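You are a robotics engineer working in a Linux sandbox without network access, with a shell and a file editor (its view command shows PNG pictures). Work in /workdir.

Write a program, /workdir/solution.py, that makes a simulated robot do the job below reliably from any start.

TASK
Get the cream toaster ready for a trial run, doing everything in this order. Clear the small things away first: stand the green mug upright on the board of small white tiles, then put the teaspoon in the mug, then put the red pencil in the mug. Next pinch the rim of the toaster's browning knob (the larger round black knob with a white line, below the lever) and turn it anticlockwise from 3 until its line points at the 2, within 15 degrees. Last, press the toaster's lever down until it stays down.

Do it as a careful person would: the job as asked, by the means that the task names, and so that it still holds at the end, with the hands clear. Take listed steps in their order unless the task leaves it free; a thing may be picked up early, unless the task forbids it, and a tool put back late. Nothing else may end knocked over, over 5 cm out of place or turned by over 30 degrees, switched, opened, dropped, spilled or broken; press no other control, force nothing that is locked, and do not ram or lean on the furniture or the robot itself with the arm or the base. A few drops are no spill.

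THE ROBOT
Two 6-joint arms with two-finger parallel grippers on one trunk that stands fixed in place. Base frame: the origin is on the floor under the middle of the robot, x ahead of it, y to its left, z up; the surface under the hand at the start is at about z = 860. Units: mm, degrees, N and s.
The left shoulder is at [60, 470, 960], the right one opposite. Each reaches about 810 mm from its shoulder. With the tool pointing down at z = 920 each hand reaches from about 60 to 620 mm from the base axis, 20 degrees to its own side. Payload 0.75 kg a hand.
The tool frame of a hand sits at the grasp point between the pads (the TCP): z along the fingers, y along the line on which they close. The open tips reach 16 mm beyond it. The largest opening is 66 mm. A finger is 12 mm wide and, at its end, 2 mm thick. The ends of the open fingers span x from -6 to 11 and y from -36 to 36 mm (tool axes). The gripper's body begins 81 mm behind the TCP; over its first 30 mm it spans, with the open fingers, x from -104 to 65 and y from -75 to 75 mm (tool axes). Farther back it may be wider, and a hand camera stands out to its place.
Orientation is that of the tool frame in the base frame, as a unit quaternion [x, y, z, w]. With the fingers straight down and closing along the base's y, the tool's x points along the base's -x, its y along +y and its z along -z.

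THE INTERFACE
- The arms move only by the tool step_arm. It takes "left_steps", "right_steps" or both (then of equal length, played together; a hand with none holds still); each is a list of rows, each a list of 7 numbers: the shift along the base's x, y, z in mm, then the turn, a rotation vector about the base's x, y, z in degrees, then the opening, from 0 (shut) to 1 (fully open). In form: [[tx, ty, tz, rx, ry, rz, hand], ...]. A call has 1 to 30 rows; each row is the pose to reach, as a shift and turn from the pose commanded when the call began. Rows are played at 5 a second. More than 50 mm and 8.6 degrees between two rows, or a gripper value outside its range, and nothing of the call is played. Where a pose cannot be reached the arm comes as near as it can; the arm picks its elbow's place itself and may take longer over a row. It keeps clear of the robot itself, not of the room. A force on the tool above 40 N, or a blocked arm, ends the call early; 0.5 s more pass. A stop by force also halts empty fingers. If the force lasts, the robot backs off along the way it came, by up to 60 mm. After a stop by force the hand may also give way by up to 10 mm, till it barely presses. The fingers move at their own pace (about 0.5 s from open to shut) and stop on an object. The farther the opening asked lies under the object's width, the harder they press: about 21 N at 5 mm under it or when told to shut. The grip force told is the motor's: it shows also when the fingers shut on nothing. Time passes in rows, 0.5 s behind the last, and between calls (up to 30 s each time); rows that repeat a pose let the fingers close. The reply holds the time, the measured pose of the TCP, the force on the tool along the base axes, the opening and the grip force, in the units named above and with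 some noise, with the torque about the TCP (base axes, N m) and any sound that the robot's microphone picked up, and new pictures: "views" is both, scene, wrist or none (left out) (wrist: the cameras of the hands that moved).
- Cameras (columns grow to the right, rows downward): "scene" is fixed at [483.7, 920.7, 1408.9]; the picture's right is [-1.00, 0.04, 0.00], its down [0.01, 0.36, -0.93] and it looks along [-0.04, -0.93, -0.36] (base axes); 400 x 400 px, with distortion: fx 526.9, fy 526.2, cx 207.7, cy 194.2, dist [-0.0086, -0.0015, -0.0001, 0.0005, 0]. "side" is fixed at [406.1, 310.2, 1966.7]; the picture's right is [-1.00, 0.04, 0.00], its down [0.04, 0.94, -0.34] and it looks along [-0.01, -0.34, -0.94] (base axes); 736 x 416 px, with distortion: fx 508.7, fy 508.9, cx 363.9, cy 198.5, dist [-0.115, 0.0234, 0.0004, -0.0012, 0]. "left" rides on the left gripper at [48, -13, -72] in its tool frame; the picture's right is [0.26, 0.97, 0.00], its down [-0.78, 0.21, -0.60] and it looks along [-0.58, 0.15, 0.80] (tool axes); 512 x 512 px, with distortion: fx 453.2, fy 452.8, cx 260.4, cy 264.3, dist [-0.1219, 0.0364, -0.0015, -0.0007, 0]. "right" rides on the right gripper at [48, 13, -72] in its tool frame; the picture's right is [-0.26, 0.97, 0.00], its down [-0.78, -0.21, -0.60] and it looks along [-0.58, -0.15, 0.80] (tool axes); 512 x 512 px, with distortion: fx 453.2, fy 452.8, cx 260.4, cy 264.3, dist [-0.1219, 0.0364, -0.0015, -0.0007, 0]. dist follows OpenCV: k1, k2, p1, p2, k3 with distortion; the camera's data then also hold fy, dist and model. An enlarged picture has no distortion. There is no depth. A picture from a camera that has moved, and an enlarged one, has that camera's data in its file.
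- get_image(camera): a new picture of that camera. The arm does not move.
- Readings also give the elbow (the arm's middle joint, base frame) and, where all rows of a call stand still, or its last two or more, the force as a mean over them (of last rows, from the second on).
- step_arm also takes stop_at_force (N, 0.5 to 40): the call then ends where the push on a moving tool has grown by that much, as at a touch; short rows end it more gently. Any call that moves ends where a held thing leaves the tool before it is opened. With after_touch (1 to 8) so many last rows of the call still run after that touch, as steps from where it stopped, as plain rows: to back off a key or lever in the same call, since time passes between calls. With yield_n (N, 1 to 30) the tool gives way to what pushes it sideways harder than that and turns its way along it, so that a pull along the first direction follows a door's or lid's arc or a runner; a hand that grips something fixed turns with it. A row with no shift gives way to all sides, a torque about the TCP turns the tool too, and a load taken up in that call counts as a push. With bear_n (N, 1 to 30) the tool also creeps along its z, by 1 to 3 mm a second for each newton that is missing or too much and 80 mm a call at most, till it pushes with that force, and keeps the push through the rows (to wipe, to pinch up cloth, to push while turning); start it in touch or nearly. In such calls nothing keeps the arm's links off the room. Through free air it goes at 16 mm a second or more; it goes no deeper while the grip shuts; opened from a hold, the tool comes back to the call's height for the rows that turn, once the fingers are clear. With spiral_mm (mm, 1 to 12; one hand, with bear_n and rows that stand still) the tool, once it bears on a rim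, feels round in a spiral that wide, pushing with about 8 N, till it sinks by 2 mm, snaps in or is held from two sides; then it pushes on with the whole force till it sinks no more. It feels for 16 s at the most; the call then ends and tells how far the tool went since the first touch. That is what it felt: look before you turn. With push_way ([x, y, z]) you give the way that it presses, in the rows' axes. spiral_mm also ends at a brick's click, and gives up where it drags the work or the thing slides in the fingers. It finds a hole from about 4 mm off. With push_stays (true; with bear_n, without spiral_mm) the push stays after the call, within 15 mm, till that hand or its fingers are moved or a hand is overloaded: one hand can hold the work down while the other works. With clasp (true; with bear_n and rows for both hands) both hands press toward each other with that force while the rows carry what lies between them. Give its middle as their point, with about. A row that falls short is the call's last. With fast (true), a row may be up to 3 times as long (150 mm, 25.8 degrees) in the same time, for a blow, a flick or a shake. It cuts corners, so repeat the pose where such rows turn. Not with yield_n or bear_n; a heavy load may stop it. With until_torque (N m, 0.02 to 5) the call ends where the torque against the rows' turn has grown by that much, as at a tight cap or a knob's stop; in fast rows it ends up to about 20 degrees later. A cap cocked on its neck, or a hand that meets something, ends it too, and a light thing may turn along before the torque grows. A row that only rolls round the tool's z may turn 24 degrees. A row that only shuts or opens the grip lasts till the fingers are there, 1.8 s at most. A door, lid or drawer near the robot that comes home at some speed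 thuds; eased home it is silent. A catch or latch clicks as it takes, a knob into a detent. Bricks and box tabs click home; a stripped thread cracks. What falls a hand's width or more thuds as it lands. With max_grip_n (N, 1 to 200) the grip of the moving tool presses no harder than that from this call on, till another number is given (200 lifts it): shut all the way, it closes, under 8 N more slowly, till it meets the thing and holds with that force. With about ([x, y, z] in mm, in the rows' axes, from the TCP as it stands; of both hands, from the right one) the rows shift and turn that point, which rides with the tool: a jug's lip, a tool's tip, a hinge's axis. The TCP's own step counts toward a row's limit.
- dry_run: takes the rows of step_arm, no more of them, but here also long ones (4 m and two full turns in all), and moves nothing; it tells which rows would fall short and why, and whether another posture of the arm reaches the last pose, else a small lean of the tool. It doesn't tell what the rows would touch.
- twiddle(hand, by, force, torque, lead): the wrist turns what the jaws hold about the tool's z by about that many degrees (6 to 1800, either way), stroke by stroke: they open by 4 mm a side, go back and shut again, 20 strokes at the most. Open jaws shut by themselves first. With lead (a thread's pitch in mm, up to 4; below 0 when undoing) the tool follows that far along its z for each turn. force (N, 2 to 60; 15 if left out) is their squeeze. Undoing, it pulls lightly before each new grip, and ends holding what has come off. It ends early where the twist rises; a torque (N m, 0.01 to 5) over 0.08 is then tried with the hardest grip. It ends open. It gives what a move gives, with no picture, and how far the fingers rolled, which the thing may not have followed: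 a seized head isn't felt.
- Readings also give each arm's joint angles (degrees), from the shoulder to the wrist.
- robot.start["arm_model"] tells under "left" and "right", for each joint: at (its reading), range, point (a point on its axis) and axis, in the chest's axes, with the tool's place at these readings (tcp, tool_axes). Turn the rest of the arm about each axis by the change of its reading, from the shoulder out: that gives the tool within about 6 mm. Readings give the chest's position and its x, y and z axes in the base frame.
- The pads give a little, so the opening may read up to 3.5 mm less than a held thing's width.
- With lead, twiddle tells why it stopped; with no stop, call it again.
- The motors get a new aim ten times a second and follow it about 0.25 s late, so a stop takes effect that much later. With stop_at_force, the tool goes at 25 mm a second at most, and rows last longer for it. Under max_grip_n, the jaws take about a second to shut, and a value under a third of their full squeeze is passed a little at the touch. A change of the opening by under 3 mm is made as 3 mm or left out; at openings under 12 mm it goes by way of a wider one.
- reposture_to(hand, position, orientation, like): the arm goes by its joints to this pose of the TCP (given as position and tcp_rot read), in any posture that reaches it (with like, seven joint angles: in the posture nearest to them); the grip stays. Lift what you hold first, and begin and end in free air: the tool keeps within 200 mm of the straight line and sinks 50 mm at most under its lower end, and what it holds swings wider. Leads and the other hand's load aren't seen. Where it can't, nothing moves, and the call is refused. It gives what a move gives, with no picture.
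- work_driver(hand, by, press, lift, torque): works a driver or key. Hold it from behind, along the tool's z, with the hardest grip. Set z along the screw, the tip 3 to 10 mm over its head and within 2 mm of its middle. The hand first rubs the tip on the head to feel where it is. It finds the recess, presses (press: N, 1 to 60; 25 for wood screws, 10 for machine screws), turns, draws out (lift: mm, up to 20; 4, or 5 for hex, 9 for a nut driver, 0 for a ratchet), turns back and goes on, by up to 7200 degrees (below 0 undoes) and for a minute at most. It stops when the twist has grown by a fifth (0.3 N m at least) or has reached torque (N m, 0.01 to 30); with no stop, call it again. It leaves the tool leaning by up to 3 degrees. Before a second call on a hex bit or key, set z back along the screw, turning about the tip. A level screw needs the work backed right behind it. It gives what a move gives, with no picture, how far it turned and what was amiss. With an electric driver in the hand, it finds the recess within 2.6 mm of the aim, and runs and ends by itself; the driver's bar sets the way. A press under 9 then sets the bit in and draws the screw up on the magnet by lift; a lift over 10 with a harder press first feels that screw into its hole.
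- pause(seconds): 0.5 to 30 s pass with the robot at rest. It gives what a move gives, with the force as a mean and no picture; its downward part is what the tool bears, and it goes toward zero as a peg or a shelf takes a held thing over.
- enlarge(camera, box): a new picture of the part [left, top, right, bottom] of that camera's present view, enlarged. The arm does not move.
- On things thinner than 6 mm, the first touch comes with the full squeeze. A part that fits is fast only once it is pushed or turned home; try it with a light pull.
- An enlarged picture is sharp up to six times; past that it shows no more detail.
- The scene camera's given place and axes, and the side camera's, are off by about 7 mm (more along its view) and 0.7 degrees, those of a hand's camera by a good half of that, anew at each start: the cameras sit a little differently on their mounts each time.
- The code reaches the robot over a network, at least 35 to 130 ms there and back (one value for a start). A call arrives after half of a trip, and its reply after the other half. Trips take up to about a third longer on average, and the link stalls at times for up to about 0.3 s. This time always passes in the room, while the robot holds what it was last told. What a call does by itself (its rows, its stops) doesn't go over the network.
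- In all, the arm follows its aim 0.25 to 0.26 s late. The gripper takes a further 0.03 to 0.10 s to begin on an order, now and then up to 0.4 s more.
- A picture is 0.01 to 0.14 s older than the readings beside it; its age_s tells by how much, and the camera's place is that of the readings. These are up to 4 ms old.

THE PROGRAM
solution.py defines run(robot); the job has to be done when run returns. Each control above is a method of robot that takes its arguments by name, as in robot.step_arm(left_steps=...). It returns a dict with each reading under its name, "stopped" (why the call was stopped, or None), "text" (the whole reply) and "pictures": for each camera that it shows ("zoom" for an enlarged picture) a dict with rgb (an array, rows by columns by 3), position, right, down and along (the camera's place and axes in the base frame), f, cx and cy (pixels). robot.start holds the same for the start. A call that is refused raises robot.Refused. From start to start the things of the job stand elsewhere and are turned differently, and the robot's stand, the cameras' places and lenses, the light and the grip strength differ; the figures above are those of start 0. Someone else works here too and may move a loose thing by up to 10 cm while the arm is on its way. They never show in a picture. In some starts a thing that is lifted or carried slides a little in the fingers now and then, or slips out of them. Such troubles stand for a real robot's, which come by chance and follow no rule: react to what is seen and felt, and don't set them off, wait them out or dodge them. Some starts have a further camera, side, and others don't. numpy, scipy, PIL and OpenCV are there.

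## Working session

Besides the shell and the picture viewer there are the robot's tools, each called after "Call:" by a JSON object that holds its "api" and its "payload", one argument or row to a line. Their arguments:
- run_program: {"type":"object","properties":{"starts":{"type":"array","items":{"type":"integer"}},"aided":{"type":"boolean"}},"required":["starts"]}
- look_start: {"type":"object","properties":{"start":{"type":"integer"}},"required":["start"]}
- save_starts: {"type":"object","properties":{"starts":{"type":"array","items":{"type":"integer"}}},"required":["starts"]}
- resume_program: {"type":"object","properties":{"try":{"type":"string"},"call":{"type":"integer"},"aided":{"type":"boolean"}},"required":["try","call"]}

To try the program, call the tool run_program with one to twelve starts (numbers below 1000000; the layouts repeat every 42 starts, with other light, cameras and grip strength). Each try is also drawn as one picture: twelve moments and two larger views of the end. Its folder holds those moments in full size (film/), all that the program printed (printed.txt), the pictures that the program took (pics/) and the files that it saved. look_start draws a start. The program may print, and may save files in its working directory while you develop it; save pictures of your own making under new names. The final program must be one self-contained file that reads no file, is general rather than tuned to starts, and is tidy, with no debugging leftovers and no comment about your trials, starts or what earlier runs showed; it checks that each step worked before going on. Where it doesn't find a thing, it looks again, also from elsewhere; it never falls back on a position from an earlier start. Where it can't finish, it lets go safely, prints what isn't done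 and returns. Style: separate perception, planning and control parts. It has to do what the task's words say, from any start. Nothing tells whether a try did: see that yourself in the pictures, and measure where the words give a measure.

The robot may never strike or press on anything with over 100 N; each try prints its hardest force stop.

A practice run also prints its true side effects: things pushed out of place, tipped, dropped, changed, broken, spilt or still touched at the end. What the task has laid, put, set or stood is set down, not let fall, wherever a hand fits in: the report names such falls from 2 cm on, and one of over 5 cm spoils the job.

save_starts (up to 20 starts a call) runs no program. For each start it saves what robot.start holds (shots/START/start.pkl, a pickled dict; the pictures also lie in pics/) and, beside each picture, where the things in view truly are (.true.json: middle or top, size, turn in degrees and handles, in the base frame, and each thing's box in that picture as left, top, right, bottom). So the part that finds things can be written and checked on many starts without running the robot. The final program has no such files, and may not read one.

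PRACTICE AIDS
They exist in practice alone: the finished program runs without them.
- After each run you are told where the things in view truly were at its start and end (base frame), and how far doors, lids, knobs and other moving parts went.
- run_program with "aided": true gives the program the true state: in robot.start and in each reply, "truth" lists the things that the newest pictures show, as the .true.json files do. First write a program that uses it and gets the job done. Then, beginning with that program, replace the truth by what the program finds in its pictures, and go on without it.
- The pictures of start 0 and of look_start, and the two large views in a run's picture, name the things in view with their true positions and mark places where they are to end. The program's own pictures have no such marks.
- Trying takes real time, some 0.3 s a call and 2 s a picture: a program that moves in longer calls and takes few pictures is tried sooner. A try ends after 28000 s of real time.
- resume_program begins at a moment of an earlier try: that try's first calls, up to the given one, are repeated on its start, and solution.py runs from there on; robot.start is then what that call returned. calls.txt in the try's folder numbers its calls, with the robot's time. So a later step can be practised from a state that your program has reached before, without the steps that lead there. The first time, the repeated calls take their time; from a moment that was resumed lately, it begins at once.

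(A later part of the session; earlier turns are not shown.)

```bash
cd /workdir && cat src/p1_base.py src/p2_vision.py
```

```text
"""Get the toaster ready: mug on the tile board, spoon and pencil in the mug, knob to 2, lever down.

Units are mm, degrees and N. A pose is a 4x4 matrix in the base frame; most helpers also take stacks of them.
"""
from collections import namedtuple
from contextlib import suppress
from functools import partial

import cv2
import numpy as np
from scipy.optimize import least_squares
from scipy.spatial import ConvexHull
from scipy.spatial.transform import Rotation

# ======================================================================================================
# Sizes of the things
# ======================================================================================================

BENCH = 860.0                   # height of the bench top
CLUTTER = 35.0                  # low things on the bench stay under this height
WORK_AREA = (260, 800, -500, 480)

BOARD_HALF = (120.0, 90.0)
BOARD_HEIGHT = 22.0
TILE_PITCH = (77.0, 59.0)
GROUT = 3.8

# The mug's frame lies in the middle of its foot, with x towards the handle.
MUG_RADIUS = 39.0
MUG_HEIGHT = 95.0
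MUG_WALL = 4.0
MUG_FLOOR = 7.0
MUG_HANDLE = 77.0

# The toaster's frame lies on the bench under the knob, with x into the toaster.
TOASTER_MIDDLE = (141.0, 30.0)
TOASTER_HALF = (134.0, 85.0)
TOASTER_HEIGHT = 190.0
TOASTER_FACE = 6.5
KNOB_HEIGHT = 37.5
KNOB_FRONT = -4.5
KNOB_RADIUS = 11.3
KNOB_GOAL = 50.0                # the numeral 2, clockwise from the top
BUTTON_ASIDE = 60.0
LEVER_ASIDE = 30.0
LEVER_FRONT = -16.0
LEVER_TOP = 162.0
LEVER_TRAVEL = 76.0

# Lengthwise place, half width and height of the lying spoon (bowl ahead) and of the pencil's red part.
SPOON_SHAPE = np.array([(-70, 2.2, 1.5), (-66, 4.4, 1.5), (-58, 4.6, 1.5), (-45, 4.2, 2.5), (-25, 3.3, 5), (0, 2.5, 8.5),
                        (21, 2.3, 11.5), (26, 4.3, 10), (30, 8.2, 10), (35, 11.7, 9.5), (41, 13.7, 9.5), (47, 14.2, 9.5),
                        (54, 13.6, 9.5), (60, 11.7, 9.5), (66, 7.6, 10), (70, 2, 10)])
PENCIL_SHAPE = np.array([(-70, 3.6, 3.6), (70, 3.6, 3.6)])

# Half a stick's length, where along it to pinch, the height of its axis, the yaws under which it looks the same,
# and the cues by which it shows on the bench and inside the mug.
Stick = namedtuple("Stick", "half pinch axis likenesses shape cue cue_inside")
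STICKS = {"spoon": Stick(70.0, -44.0, 6.0, (0,), SPOON_SHAPE, "slim", "streak"),
          "pencil": Stick(86.0, -52.0, 3.6, (0, 180), PENCIL_SHAPE, "red", "red")}


# ======================================================================================================
# Geometry
# ======================================================================================================

def identity(shape=()):
    return np.tile(np.eye(4), tuple(shape) + (1, 1))


def turn(axis, degrees):
    """Rotation about the x, y or z axis."""
    angle = np.radians(degrees)
    i, j = {"x": (1, 2), "y": (2, 0), "z": (0, 1)}[axis]
    pose = identity(np.shape(angle))
    pose[..., i, i] = pose[..., j, j] = np.cos(angle)
    pose[..., j, i] = np.sin(angle)
    pose[..., i, j] = -np.sin(angle)
    return pose


def shift(x=0.0, y=0.0, z=0.0):
    vector = np.stack(np.broadcast_arrays(x, y, z), -1)
    pose = identity(vector.shape[:-1])
    pose[..., :3, 3] = vector
    return pose


def placed(x, y, z, yaw):
    return shift(x, y, z) @ turn("z", yaw)


def from_step(step):
    """The pose of a shift followed by a rotation vector."""
    pose = shift(*step[:3])
    pose[:3, :3] = Rotation.from_rotvec(step[3:], degrees=True).as_matrix()
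    return pose


def step_between(start, end):
    """Shift and rotation vector, along the base axes, that lead from one pose to another."""
    change = end[..., :3, :3] @ np.swapaxes(start[..., :3, :3], -1, -2)
    return np.concatenate([origin(end) - origin(start), Rotation.from_matrix(change).as_rotvec(degrees=True)], -1)


def stepped(pose, step):
    """The pose after a shift and a rotation about its own origin, both along the base axes."""
    result = from_step(step) @ pose
    result[:3, 3] = origin(pose) + step[:3]
    return result


def origin(pose):
    return pose[..., :3, 3]


def yaw_of(pose):
    return np.degrees(np.arctan2(pose[..., 1, 0], pose[..., 0, 0]))


def inverse(pose):
    result = identity(pose.shape[:-2])
    result[..., :3, :3] = np.swapaxes(pose[..., :3, :3], -1, -2)
    result[..., :3, 3] = -(origin(pose)[..., None, :] @ pose[..., :3, :3])[..., 0, :]
    return result


def carry(pose, points):
    """Points given in a pose's frame, in the frame that the pose is given in."""
    return np.asarray(points, float) @ np.swapaxes(pose[..., :3, :3], -1, -2) + origin(pose)[..., None, :]


def raised(pose, height):
    return shift(z=height) @ pose


def backed(pose, distance):
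    return pose @ shift(z=-distance)


def pointing(azimuth, pitch, roll=0.0):
    """Orientation whose z points along an azimuth, pitched down; unrolled, a hand's camera is underneath."""
    return turn("z", azimuth) @ turn("y", pitch) @ turn("x", roll) @ turn("y", 90.0)


def norm(vectors):
    return np.linalg.norm(vectors, axis=-1)


def wrapped(degrees):
    return (degrees + 180.0) % 360.0 - 180.0


def grid(*axes):
    """All combinations of the given values, one to a row."""
    return np.stack(np.meshgrid(*axes, indexing="ij"), -1).reshape(-1, len(axes)).astype(float)


def ramp(values, zero, one):
    return np.clip((values - zero) / (one - zero), 0.0, 1.0)


# The frame of a fallen mug lies on the ground under its foot, with x towards its mouth; this leads to the mug's own.
ON_ITS_SIDE = shift(z=MUG_RADIUS) @ turn("y", 90.0)


class Setback(Exception):
    """An attempt did not work out; the step may be tried again."""


class Blocked(Setback):
    """A move ended because the force on the tool read too high."""


# ======================================================================================================
# Perception
# ======================================================================================================

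def camera_pose(picture):
    pose = shift(*picture["position"])
    pose[:3, :3] = Rotation.from_matrix(np.c_[picture["right"], picture["down"], picture["along"]]).as_matrix()
    return pose


def swivelled(camera, seen, true):
    """A camera's pose, turned on the spot so that what it placed at one point comes to lie at another."""
    rotation = Rotation.align_vectors(true - origin(camera), seen - origin(camera))[0]
    return stepped(camera, np.r_[0, 0, 0, rotation.as_rotvec(degrees=True)])


def finger_corners(opening):
    """Corners of both fingers in the tool frame, with a small margin."""
    sections = ((17, -3.5, 9.5, -1.2, 3.5), (-30, -22, 21, 1, 21), (-46, -28, 31, 2, 25))
    finger = np.array([(x, opening / 2 + y, z) for z, *sides in sections for x in sides[:2] for y in sides[2:]])
    return [finger, finger * (1, -1, 1)]


class View:
    """An undistorted picture, its camera's pose, and colour cues measured against the bench's wood.

    The list of tints gathers the wood's colour in all pictures of the same camera.
    """

    def __init__(self, picture, pose, tints, hidden=()):
        self.pose = pose
        self.focal = np.array([picture["f"], picture.get("fy", picture["f"])])
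        self.centre = np.array([picture["cx"], picture["cy"]])
        matrix = np.vstack([np.c_[np.diag(self.focal), self.centre], (0, 0, 1)])
        distortion = np.array(picture.get("dist", np.zeros(5)), float)
        self.rgb = cv2.undistort(picture["rgb"], matrix, distortion).astype(np.float32)
        self.valid = (cv2.undistort(np.ones(self.rgb.shape[:2], np.float32), matrix, distortion) > 0.99).astype(np.uint8)
        for corners in hidden:
            cv2.fillConvexPoly(self.valid, cv2.convexHull(self.project(corners).astype(np.int32)), 0)
        self.cues = {**self._colour_cues(tints), "edge": self._edges()}

    def _edges(self):
        """Edges as two channels: a vector as long as the edge is clear, at twice the angle of the gradient."""
        light = np.log(cv2.GaussianBlur(self.rgb, (0, 0), 0.8) + 12)
        doubled = ((cv2.Sobel(light, -1, 1, 0) + 1j * cv2.Sobel(light, -1, 0, 1)) ** 2).mean(-1)
        clearness = ramp(np.sqrt(np.abs(doubled)), 0.16, 0.48) * cv2.erode(self.valid, np.ones((5, 5), np.uint8))
        return np.dstack(cv2.polarToCart(clearness.astype(np.float32), np.angle(doubled).astype(np.float32)))

    def _colour_cues(self, tints):
        red, green, blue = np.moveaxis(np.log(cv2.GaussianBlur(self.rgb, (0, 0), 0.8) + 4), -1, 0)
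        warmth, greenness = red - blue, green - (red + blue) / 2
        wood = (np.abs(warmth - 0.53) < 0.24) & (np.abs(greenness - 0.06) < 0.07) & (green > 4.3) & (self.valid > 0)
        enough = wood.sum() > 2000
        if enough:
            tints.append((np.median(warmth[wood]), np.median(greenness[wood])))
        tint = np.median(tints or [(0.5, 0.06)], 0)
        warmth, greenness = warmth - tint[0], greenness - tint[1]
        light = green - (np.median(green[wood]) if enough else 5.0)
        grey = ramp(-warmth, 0.08, 0.24) * ramp(greenness, 0.2, 0.1)
        white = grey * ramp(light, -0.15, 0.1)
        dent, ridge = (cv2.morphologyEx(light, kind, np.ones((11, 11), np.uint8))
                       for kind in (cv2.MORPH_BLACKHAT, cv2.MORPH_TOPHAT))
        spoon_wide = int(36 * self.focal[0] * max(-self.pose[2, 2], 0.3) / (self.eye[2] - BENCH)) | 1
        cues = {"grey": grey,
                "slim": cv2.morphologyEx(grey, cv2.MORPH_TOPHAT, np.ones((spoon_wide, spoon_wide), np.uint8)),
                "white": white,
                "groove": ramp(dent, 0.04, 0.12) * white,
                "streak": ramp(dent + ridge, 0.08, 0.2),
                "green": ramp(greenness, 0.06, 0.22),
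                "red": ramp(-greenness, 0.08, 0.25),
                "dark": ramp(-light, 0.2, 0.8),
                "seen": np.ones_like(grey)}
        return {name: (cue * self.valid).astype(np.float32) for name, cue in cues.items()}

    @property
    def eye(self):
        return origin(self.pose)

    def project(self, points):
        local = (points - self.eye) @ self.pose[:3, :3]
        return np.clip(local[..., :2] / np.maximum(local[..., 2:], 1.0), -9, 9) * self.focal + self.centre

    def pixels_per_mm(self, point):
        return self.focal[0] / norm(point - self.eye)

    def sample(self, image, points):
        """An image's values where points in space show in it; zero outside."""
        pixels = self.project(points).astype(np.float32).reshape(-1, points.shape[-2], 2)
        parts = [cv2.remap(image, pixels[i:i + 30000], None, cv2.INTER_LINEAR) for i in range(0, len(pixels), 30000)]
        return np.concatenate(parts).reshape(points.shape[:-1])

    def trace(self, edges, strokes):
        """How well edges run along short strokes in space, each given by two successive points."""
        starts, ends = strokes[..., ::2, :], strokes[..., 1::2, :]
        x, y = np.moveaxis(self.project(ends) - self.project(starts), -1, 0)
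        edge = self.sample(edges[..., 0], starts) + 1j * self.sample(edges[..., 1], starts)
        return np.abs(edge) * (1.25 * np.sin(np.angle(edge) / 2 - np.arctan2(y, x)) ** 8 - 0.25)

    def shows(self, points):
        return self.sample(self.cues["seen"], points) > 0.9


def scores(view, pattern, poses, blur=0.0, count=None):
    """How well a pattern, a list of (cue, weight, points or strokes), fits at each pose."""
    sigma = max(0.3, blur * view.pixels_per_mm(np.median(origin(poses), 0)))
    total = 0.0
    for cue, weight, points in pattern:
        image = cv2.GaussianBlur(view.cues[cue], (0, 0), sigma)
        some = points[np.random.default_rng(0).permutation(len(points))[:count]].reshape(-1, 3)
        read = view.trace if cue == "edge" else view.sample
        parts = np.array_split(poses, 1 + len(poses) * len(some) // 500000)
        total = total + weight * np.concatenate([read(image, carry(part, some)).mean(1) for part in parts])
    return total


def search(view, pattern, area, ground, yaws, step):
    """The level pose on the ground at which a pattern fits best, and its score, found from coarse to fine.

    Without yaws, the pattern's x axis is kept turned towards the camera.
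    """
    def poses(trials):
        x, y, yaw = trials.T
        return placed(x, y, ground(x, y), yaw if len(yaws) else np.degrees(np.arctan2(view.eye[1] - y, view.eye[0] - x)))

    spots = grid(np.arange(area[0], area[1] + 1e-6, step), np.arange(area[2], area[3] + 1e-6, step), [0])
    if len(spots) > 400:
        spots = spots[view.shows(carry(poses(spots), pattern[0][2][::7].reshape(-1, 3))).any(1)]
    if not len(spots):
        return None, 0.0
    trials = (spots[:, None] + grid([0], [0], yaws if len(yaws) else [0])).reshape(-1, 3)
    stride = np.array([step, step, yaws[1] - yaws[0] if len(yaws) else 0])
    around = grid(*[(-1, 0, 1) if size else (0,) for size in stride])
    count, keep = 40, 150
    while True:
        fits = scores(view, pattern, poses(trials), stride[0] / 3, count)
        best = trials[np.argsort(-fits)[:keep]]
        if stride[0] < 0.3:
            return poses(best)[0], fits.max()
        stride = stride * 0.6
        trials = np.unique((best[:, None] + around * stride).reshape(-1, 3).round(3), axis=0)
        count, keep = count * 3, max(3, keep // 3)


def level(height):
    """A ground of one height."""
    return lambda x, y: np.full(np.shape(x), height)


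def area_around(point, reach):
    return point[0] - reach, point[0] + reach, point[1] - reach, point[1] + reach


# ------------------------------------------------------------------------------------------ tile board

def find_board(view, area, _ground=None):
    points = grid(np.arange(-140, 141, 7), np.arange(-112, 113, 7), [0])
    inside = (np.abs(points[:, :2]) < np.array(BOARD_HALF) - 3).all(1)
    joints = np.vstack([grid(np.array([-0.5, 0.5]) * TILE_PITCH[0], np.arange(-84, 85, 4), [0]),
                        grid(np.arange(-112, 113, 4), np.array([-0.5, 0.5]) * TILE_PITCH[1], [0])])
    pattern = [("white", 0.5, points[inside]), ("white", -0.3, points[~inside]),
               ("groove", 0.8, joints), ("groove", -0.8, points[inside])]
    return search(view, pattern, area, level(BENCH + BOARD_HEIGHT), np.arange(0, 180, 8), 11)


def tile_edges():
    """Points along the edges of all tiles, and the directions that lead off the tiles there."""
    half = (np.array([*TILE_PITCH, GROUT]) - GROUT) / 2
    middles = grid((-1, 0, 1), (-1, 0, 1), [0]) * (*TILE_PITCH, 0)
    sides = np.array([(1, 0, 0), (-1, 0, 0), (0, 1, 0), (0, -1, 0)], float)
    edges = [(middle + (side + side[[1, 0, 2]] * along) * half, side)
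             for middle in middles for side in sides for along in np.linspace(-0.76, 0.76, 8)]
    return map(np.array, zip(*edges))


def measure_board(view, board):
    """All six freedoms of the board's pose, fitted to the edges of its tiles; None if they do not fit."""
    points, normals = tile_edges()
    blue = cv2.GaussianBlur(view.rgb[..., 2], (0, 0), 0.7) * view.valid
    white = np.percentile(view.sample(blue, carry(board, 0.8 * points)), 80)
    for reach in (16, 10, 6, 3, 2, 2):
        offsets = np.arange(-reach - 0.6, reach + 0.61, 0.2)
        lines = carry(board, points[:, None] + normals[:, None] * offsets[:, None])
        profile = view.sample(blue, lines)
        inner, outer = profile[:, :-6], profile[:, 6:]
        fall = (inner - outer) * (inner > 0.65 * white) * (outer > 0.35 * white) * view.shows(lines).all(1)[:, None]
        rating = np.minimum(fall, 0.06 * white) * np.exp(-(offsets[3:-3] / reach) ** 2) if reach > 3 else fall
        found = fall.max(1) > 0.03 * white
        if found.sum() < 130:
            return None
        edges = lines[np.arange(len(lines)), rating.argmax(1) + 3][found]

        def misfit(step):
            eye, *seen = carry(inverse(board @ from_step(step)), np.vstack([view.eye, edges]))
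            rays = np.array(seen) - eye
            hits = eye - rays * (eye[2] / rays[:, 2:])
            return np.r_[((hits - points[found]) * normals[found]).sum(1), step * reach / (60, 60, 60, 15, 15, 15)]

        fit = least_squares(misfit, np.zeros(6), loss="cauchy", f_scale=reach / 6, max_nfev=12)
        board = board @ from_step(fit.x)
    return board if (np.abs(fit.fun[:-6]) < 0.6).sum() > 125 else None


# ------------------------------------------------------------------------------------------ mug

def rings(radii, heights, count=48):
    """Points on level circles round the z axis."""
    radius, height, angle = grid(radii, heights, np.linspace(0, 2 * np.pi, count, endpoint=False)).T
    return np.c_[radius * np.cos(angle), radius * np.sin(angle), height]


def rim_pattern():
    lip, glaze = rings((34.5, 35.5, 36.5), [MUG_HEIGHT]), rings((38, 38.7), [MUG_HEIGHT - 0.7])
    return [("green", 0.5, glaze), ("grey", -0.3, glaze), ("grey", 0.2, lip), ("green", -0.3, lip)]


def find_rim(view, mug, reach):
    """The mug's rim near a pose, even if partly hidden: the pose that fits, and the share of the lip that shows there."""
    pose, _ = search(view, rim_pattern(), area_around(origin(mug), reach), level(mug[2, 3]), (), 2)
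    lip, beyond = (carry(pose, rings([radius], [MUG_HEIGHT])) for radius in (36, 39))
    blue = cv2.GaussianBlur(view.rgb[..., 2], (0, 0), 0.7)
    in_view = view.shows(lip) & view.shows(beyond)
    bright = (view.sample(blue, lip) > 1.1 * view.sample(blue, beyond)) & (view.sample(view.cues["grey"], lip) > 0.5)
    return shift(*(origin(pose) - origin(mug))) @ mug, (bright & in_view).sum() / max(in_view.sum(), 16)


def find_mug(view, area, ground):
    """An upright mug: grey inside its rim, green on the rim's outer edge and on the wall that faces the camera."""
    inside, wall = rings((10, 22, 32), [MUG_HEIGHT], 16), rings([MUG_RADIUS], np.arange(12, 90, 12), 24)
    wall = wall[wall[:, 0] > 0.4 * MUG_RADIUS]
    beside = grid([0], (-56, -48, 48, 56), np.arange(30, 100, 12))
    body = [("grey", 0.3, inside), ("green", -0.5, inside), ("green", 0.3, wall), ("grey", -0.2, wall), ("green", -0.2, beside)]
    pose, score = search(view, body + rim_pattern(), area, ground, (), 4)
    if pose is None:
        return None, 0.0
    pose, _ = find_rim(view, pose, 4)
    return pose @ turn("z", handle_yaw(view, pose)), score


def handle_yaw(view, mug):
    """The way the handle points, from the green that shows beside the mug's body."""
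    yaws = np.arange(0, 360, 5.0)
    arc = np.radians(np.arange(-70, 71, 10))
    handle = np.c_[40 + 33 * np.cos(arc), 0 * arc, 52 + 30 * np.sin(arc)]
    total = 0.0
    for aside, weight, expected in ((-3, 1, 0.5), (3, 1, 0.5), (-20, -0.5, 0), (20, -0.5, 0)):
        points = carry(mug @ turn("z", yaws), handle + (0, aside, 0))
        rays = (points - view.eye)[..., None, :]
        levels = mug[2, 3] + np.linspace(0, MUG_HEIGHT, 12)[:, None]
        crossings = view.eye + rays * (levels - view.eye[2]) / rays[..., 2:]
        beside = norm(crossings[..., :2] - origin(mug)[:2]).min(-1) > MUG_RADIUS + 2
        total = total + weight * ((view.sample(view.cues["green"], points) - expected) * beside * view.shows(points)).sum(1)
    return yaws[total.argmax()]


# ------------------------------------------------------------------------------------------ spoon and pencil

def find_stick(stick, view, area, ground):
    """A long thin thing lying on a surface, with free surface along both its sides."""
    shape, yaws = stick.shape, np.arange(0, 360 / len(stick.likenesses), 7.5)
    along, across = grid(np.arange(shape[0, 0] - 8, shape[-1, 0] + 8.1, 2.0), np.linspace(-1, 1, 9)).T
    half, height = (np.interp(along, shape[:, 0], shape[:, column]) for column in (1, 2))
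    within = (along >= shape[0, 0]) & (along <= shape[-1, 0])
    body = np.c_[along, 0.85 * across * half, height]
    beside = np.c_[along, np.sign(across) * (half + 7 * np.abs(across)), height][across != 0]
    ends = np.vstack([body[~within]] * 2)
    return search(view, [(stick.cue, 1.0, body[within]), (stick.cue, -2.0, np.vstack([beside, ends]))], area, ground, yaws, 8)


def find_spoon_on_tiles(view, area, ground):
    """The spoon by its outline alone, for its colour does not stand out on the board."""
    def strokes(*span):
        along = np.arange(*span)[:, None] + (0.0, 1.0)
        half, height = (np.interp(along, SPOON_SHAPE[:, 0], SPOON_SHAPE[:, column]) for column in (1, 2))
        return np.vstack([np.dstack([along, side * half, height]) for side in (-1, 1)])

    pattern = [("edge", 0.5, strokes(-68, 22, 2)), ("edge", 0.5, strokes(24, 69, 1)), ("edge", -0.3, strokes(-90, -74, 2))]
    pose, score = search(view, pattern, area, level(BENCH + BOARD_HEIGHT), np.arange(0, 360, 7.5), 8)
    on_tiles = pose is not None and ground(*carry(pose, SPOON_SHAPE).T[:2]).max() > BENCH
    return (pose, score) if on_tiles else (None, 0.0)


def stick_lies_at(stick, view, pose):
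    """Whether the part of a stick that is in view shows at about a pose."""
    along = np.arange(stick.shape[0, 0] + 6, stick.shape[-1, 0] - 5, 2)
    spine = np.c_[along, 0 * along, np.interp(along, stick.shape[:, 0], stick.shape[:, 2])]
    aside, yaw = grid(np.arange(-8, 8.1, 1), np.arange(-6, 6.1, 2)).T
    points = carry(pose @ placed(0, aside, 0, yaw), spine)
    return (view.sample(view.cues[stick.cue], points).sum(1) / np.maximum(view.shows(points).sum(1), 8)).max() > 0.5


def stick_inside(view, mug, cue):
    """How clearly a line of some cue leads from the mug's floor up to its rim."""
    floor = rings((0, 10, 19, 27), [MUG_FLOOR + 4], 16)[:, None, None]
    lines = floor + (rings([32], [MUG_HEIGHT], 90)[:, None] - floor) * np.linspace(0, 1, 24)[:, None]
    points = carry(mug, lines.reshape(-1, 24, 3))
    rays = points - view.eye
    entries = view.eye + rays * (mug[2, 3] + MUG_HEIGHT - view.eye[2]) / rays[..., 2:]
    open_to_view = (norm(entries[..., :2] - origin(mug)[:2]) < 31) & view.shows(points)
    spacing = norm(entries[:, -1] - entries[:, 0]) / 23
    covered = (view.sample(view.cues[cue], points) * open_to_view).sum(1) * spacing
    return (covered / np.maximum(open_to_view.sum(1) * spacing, 30)).max()


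def bare(view, points):
    """Whether points on the bench show plain wood."""
    return view.shows(points) & (np.max([view.sample(view.cues[cue], points) for cue in ("grey", "green", "red")], 0) < 0.6)


# ------------------------------------------------------------------------------------------ toaster

def disc(depths, aside, radii):
    """Points on circles round an axis like the knob's, in the toaster's frame."""
    return rings(radii, depths, 24)[:, [2, 0, 1]] + (0, aside, KNOB_HEIGHT)


def outline(eye, corners, gap):
    """Points just inside and just outside the silhouette of a convex part, as seen from an eye."""
    middle = corners.mean(0)
    axis = (middle - eye) / norm(middle - eye)
    flat = eye + (corners - eye) * ((middle - eye) @ axis / ((corners - eye) @ axis))[:, None]
    first = np.cross(axis, (0, 0, 1))
    angles = np.linspace(0, 2 * np.pi, 36, endpoint=False)[:, None]
    normals = (np.cos(angles) * first + np.sin(angles) * np.cross(axis, first)) / norm(first)
    rim = flat[(flat @ normals.T).argmax(0)]
    return [np.vstack([rim + sign * share * gap * normals for share in (0.3, 0.65, 1)]) for sign in (-1, 1)]


def find_toaster_top(view, area, ground):
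    """The toaster roughly, by the two dark slots in its pale top."""
    points = grid(np.arange(-108, 109, 6), np.arange(-66, 67, 4), [0])
    along, aside = np.abs(points[:, :2]).T
    slots, border = (along < 80) & (np.abs(aside - 28) < 14), (along > 92) | (aside > 54)
    points += (*TOASTER_MIDDLE, TOASTER_HEIGHT)
    walls = grid(np.arange(-90, 91, 30), (-70, 70), (-90, -60, -30)) + (*TOASTER_MIDDLE, TOASTER_HEIGHT)
    pattern = [("dark", 0.6, points[slots]), ("dark", -0.9, points[border]), ("white", 0.2, points[border]),
               ("white", 0.2, walls), ("dark", -0.3, walls)]
    return search(view, pattern, area, ground, np.arange(-40, 41, 10), 10)


def find_toaster(view, area, ground):
    """The toaster, by the dark knob, button and lever slot on its pale front."""
    def slot(asides):
        return grid([TOASTER_FACE], LEVER_ASIDE + np.array(asides), np.arange(96, 140, 3))

    knob, button = disc([1], 0, (3, 7)), disc([4], BUTTON_ASIDE, (1, 3.5))
    front = np.vstack([grid([TOASTER_FACE], (-10, 4, 56, 70), np.arange(66, 140, 8)),
                       grid([TOASTER_FACE], (24, 32, 40), np.arange(28, 62, 4))])
    rough = [("dark", 0.3, knob), ("dark", 0.2, button), ("dark", 0.3, slot((-2, 0, 2))), ("dark", -0.8, front),
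             ("dark", -0.4, disc([TOASTER_FACE], BUTTON_ASIDE, (11, 14))), ("white", 0.2, front)]
    pose, score = search(view, rough, area, ground, np.arange(-40, 41, 10), 8)
    for reach in () if pose is None else (10, 4):
        eye = carry(inverse(pose), [view.eye])[0]
        parts = [(0.45, outline(eye, disc((KNOB_FRONT + 0.5, TOASTER_FACE), 0, [KNOB_RADIUS]), 2.5)),
                 (0.3, outline(eye, disc((3, TOASTER_FACE), BUTTON_ASIDE, [6.2]), 2.5)),
                 (0.25, (slot((-3, -2, -1, 1, 2, 3)), slot((-6, -5, -4, 4, 5, 6))))]
        fine = [("dark", sign * weight, points) for weight, pair in parts for sign, points in zip((1, -1), pair)]
        pose, score = search(view, fine, area_around(origin(pose), reach), ground, yaw_of(pose) + np.arange(-12, 13, 3), 2)
    return pose, score


def knob_angle(view, toaster):
    """Where the knob's white line points, clockwise from the top; None if it does not show."""
    angle, aside, up = grid(np.arange(0, 360, 2), np.arange(-2, 2.1, 0.5), np.arange(-2, 2.1, 0.5)).T
    poses = toaster @ shift(KNOB_FRONT - 1.5, aside, KNOB_HEIGHT + up) @ turn("x", angle)
    line = grid([0], (-0.7, 0, 0.7), np.linspace(5.2, 9.8, 8))
    flanks = np.vstack([grid([0], (-2.1, 2.1), np.linspace(4.5, 9, 8)), grid([0], (-1, 0, 1), (2, 3.2))])
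    light = cv2.GaussianBlur(view.rgb[..., 2], (0, 0), 0.6) * view.valid
    bright, dark = view.sample(light, carry(poses, line)).mean(1), view.sample(light, carry(poses, flanks))
    best = ((bright - 0.7 * dark.mean(1) - 0.3 * dark.max(1)) * (1 - 0.02 * (aside ** 2 + up ** 2))).argmax()
    return angle[best] if bright[best] > 1.4 * dark[best].mean() else None


def lever_drop(view, toaster):
    """How far the lever stands under its top position; None if it does not show."""
    drops = np.arange(-4, LEVER_TRAVEL + 10, 2.0)
    wings = grid((LEVER_FRONT + 4, -6, 0), LEVER_ASIDE + np.array([-13, -10, 10, 13]), (LEVER_TOP - 3, LEVER_TOP - 8))
    darkness = view.sample(view.cues["dark"], carry(toaster @ shift(z=-drops), wings)).mean(1)
    return np.average(drops, weights=darkness ** 4) if darkness.max() > 0.5 else None


# ------------------------------------------------------------------------------------------ calibration

OFFSET_SPREAD = np.array([1.2, 0.5, 0.5, 2.5, 2.0, 2.5])
MOUNT_SPREAD = np.array([3.0, 3.0, 3.0, 0.35, 0.35, 0.35])


def calibrate(chains, sightings, board):
    """Fit each arm's joint offsets and camera mount, and the board's pose, to sightings of the board.

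    A sighting is (chain, joint readings, board's pose in the camera frame). Returns the board and each misfit.
    """
    spread = np.r_[np.tile(np.r_[OFFSET_SPREAD, MOUNT_SPREAD], len(chains)), 50, 50, 10]
    groups = [[s[1:] for s in sightings if s[0] is chain] for chain in chains]

    def board_at(x):
        return board @ placed(x[-3], x[-2], 0, x[-1])

    def misfits(x):
        steps = []
        for chain, group, errors in zip(chains, groups, x[:-3].reshape(-1, 12)):
            if group:
                joints, seen = map(np.array, zip(*group))
                cameras = chain.forward(joints + errors[:6]) @ chain.nominal_mount @ from_step(errors[6:])
                steps.append(step_between(board_at(x), cameras @ seen) * (1, 1, 1, 3, 3, 3))
        return np.vstack(steps)

    x = np.zeros(len(spread))
    for scale in (10.0, 1.5):
        x = least_squares(lambda x: np.r_[misfits(x).ravel(), 0.6 * x / spread], x, loss="cauchy", f_scale=scale,
                          x_scale=spread, max_nfev=25).x
    for chain, errors in zip(chains, x[:-3].reshape(-1, 12)):
        chain.offsets, chain.mount = errors[:6], chain.nominal_mount @ from_step(errors[6:])
    return board_at(x), norm(misfits(x))
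```

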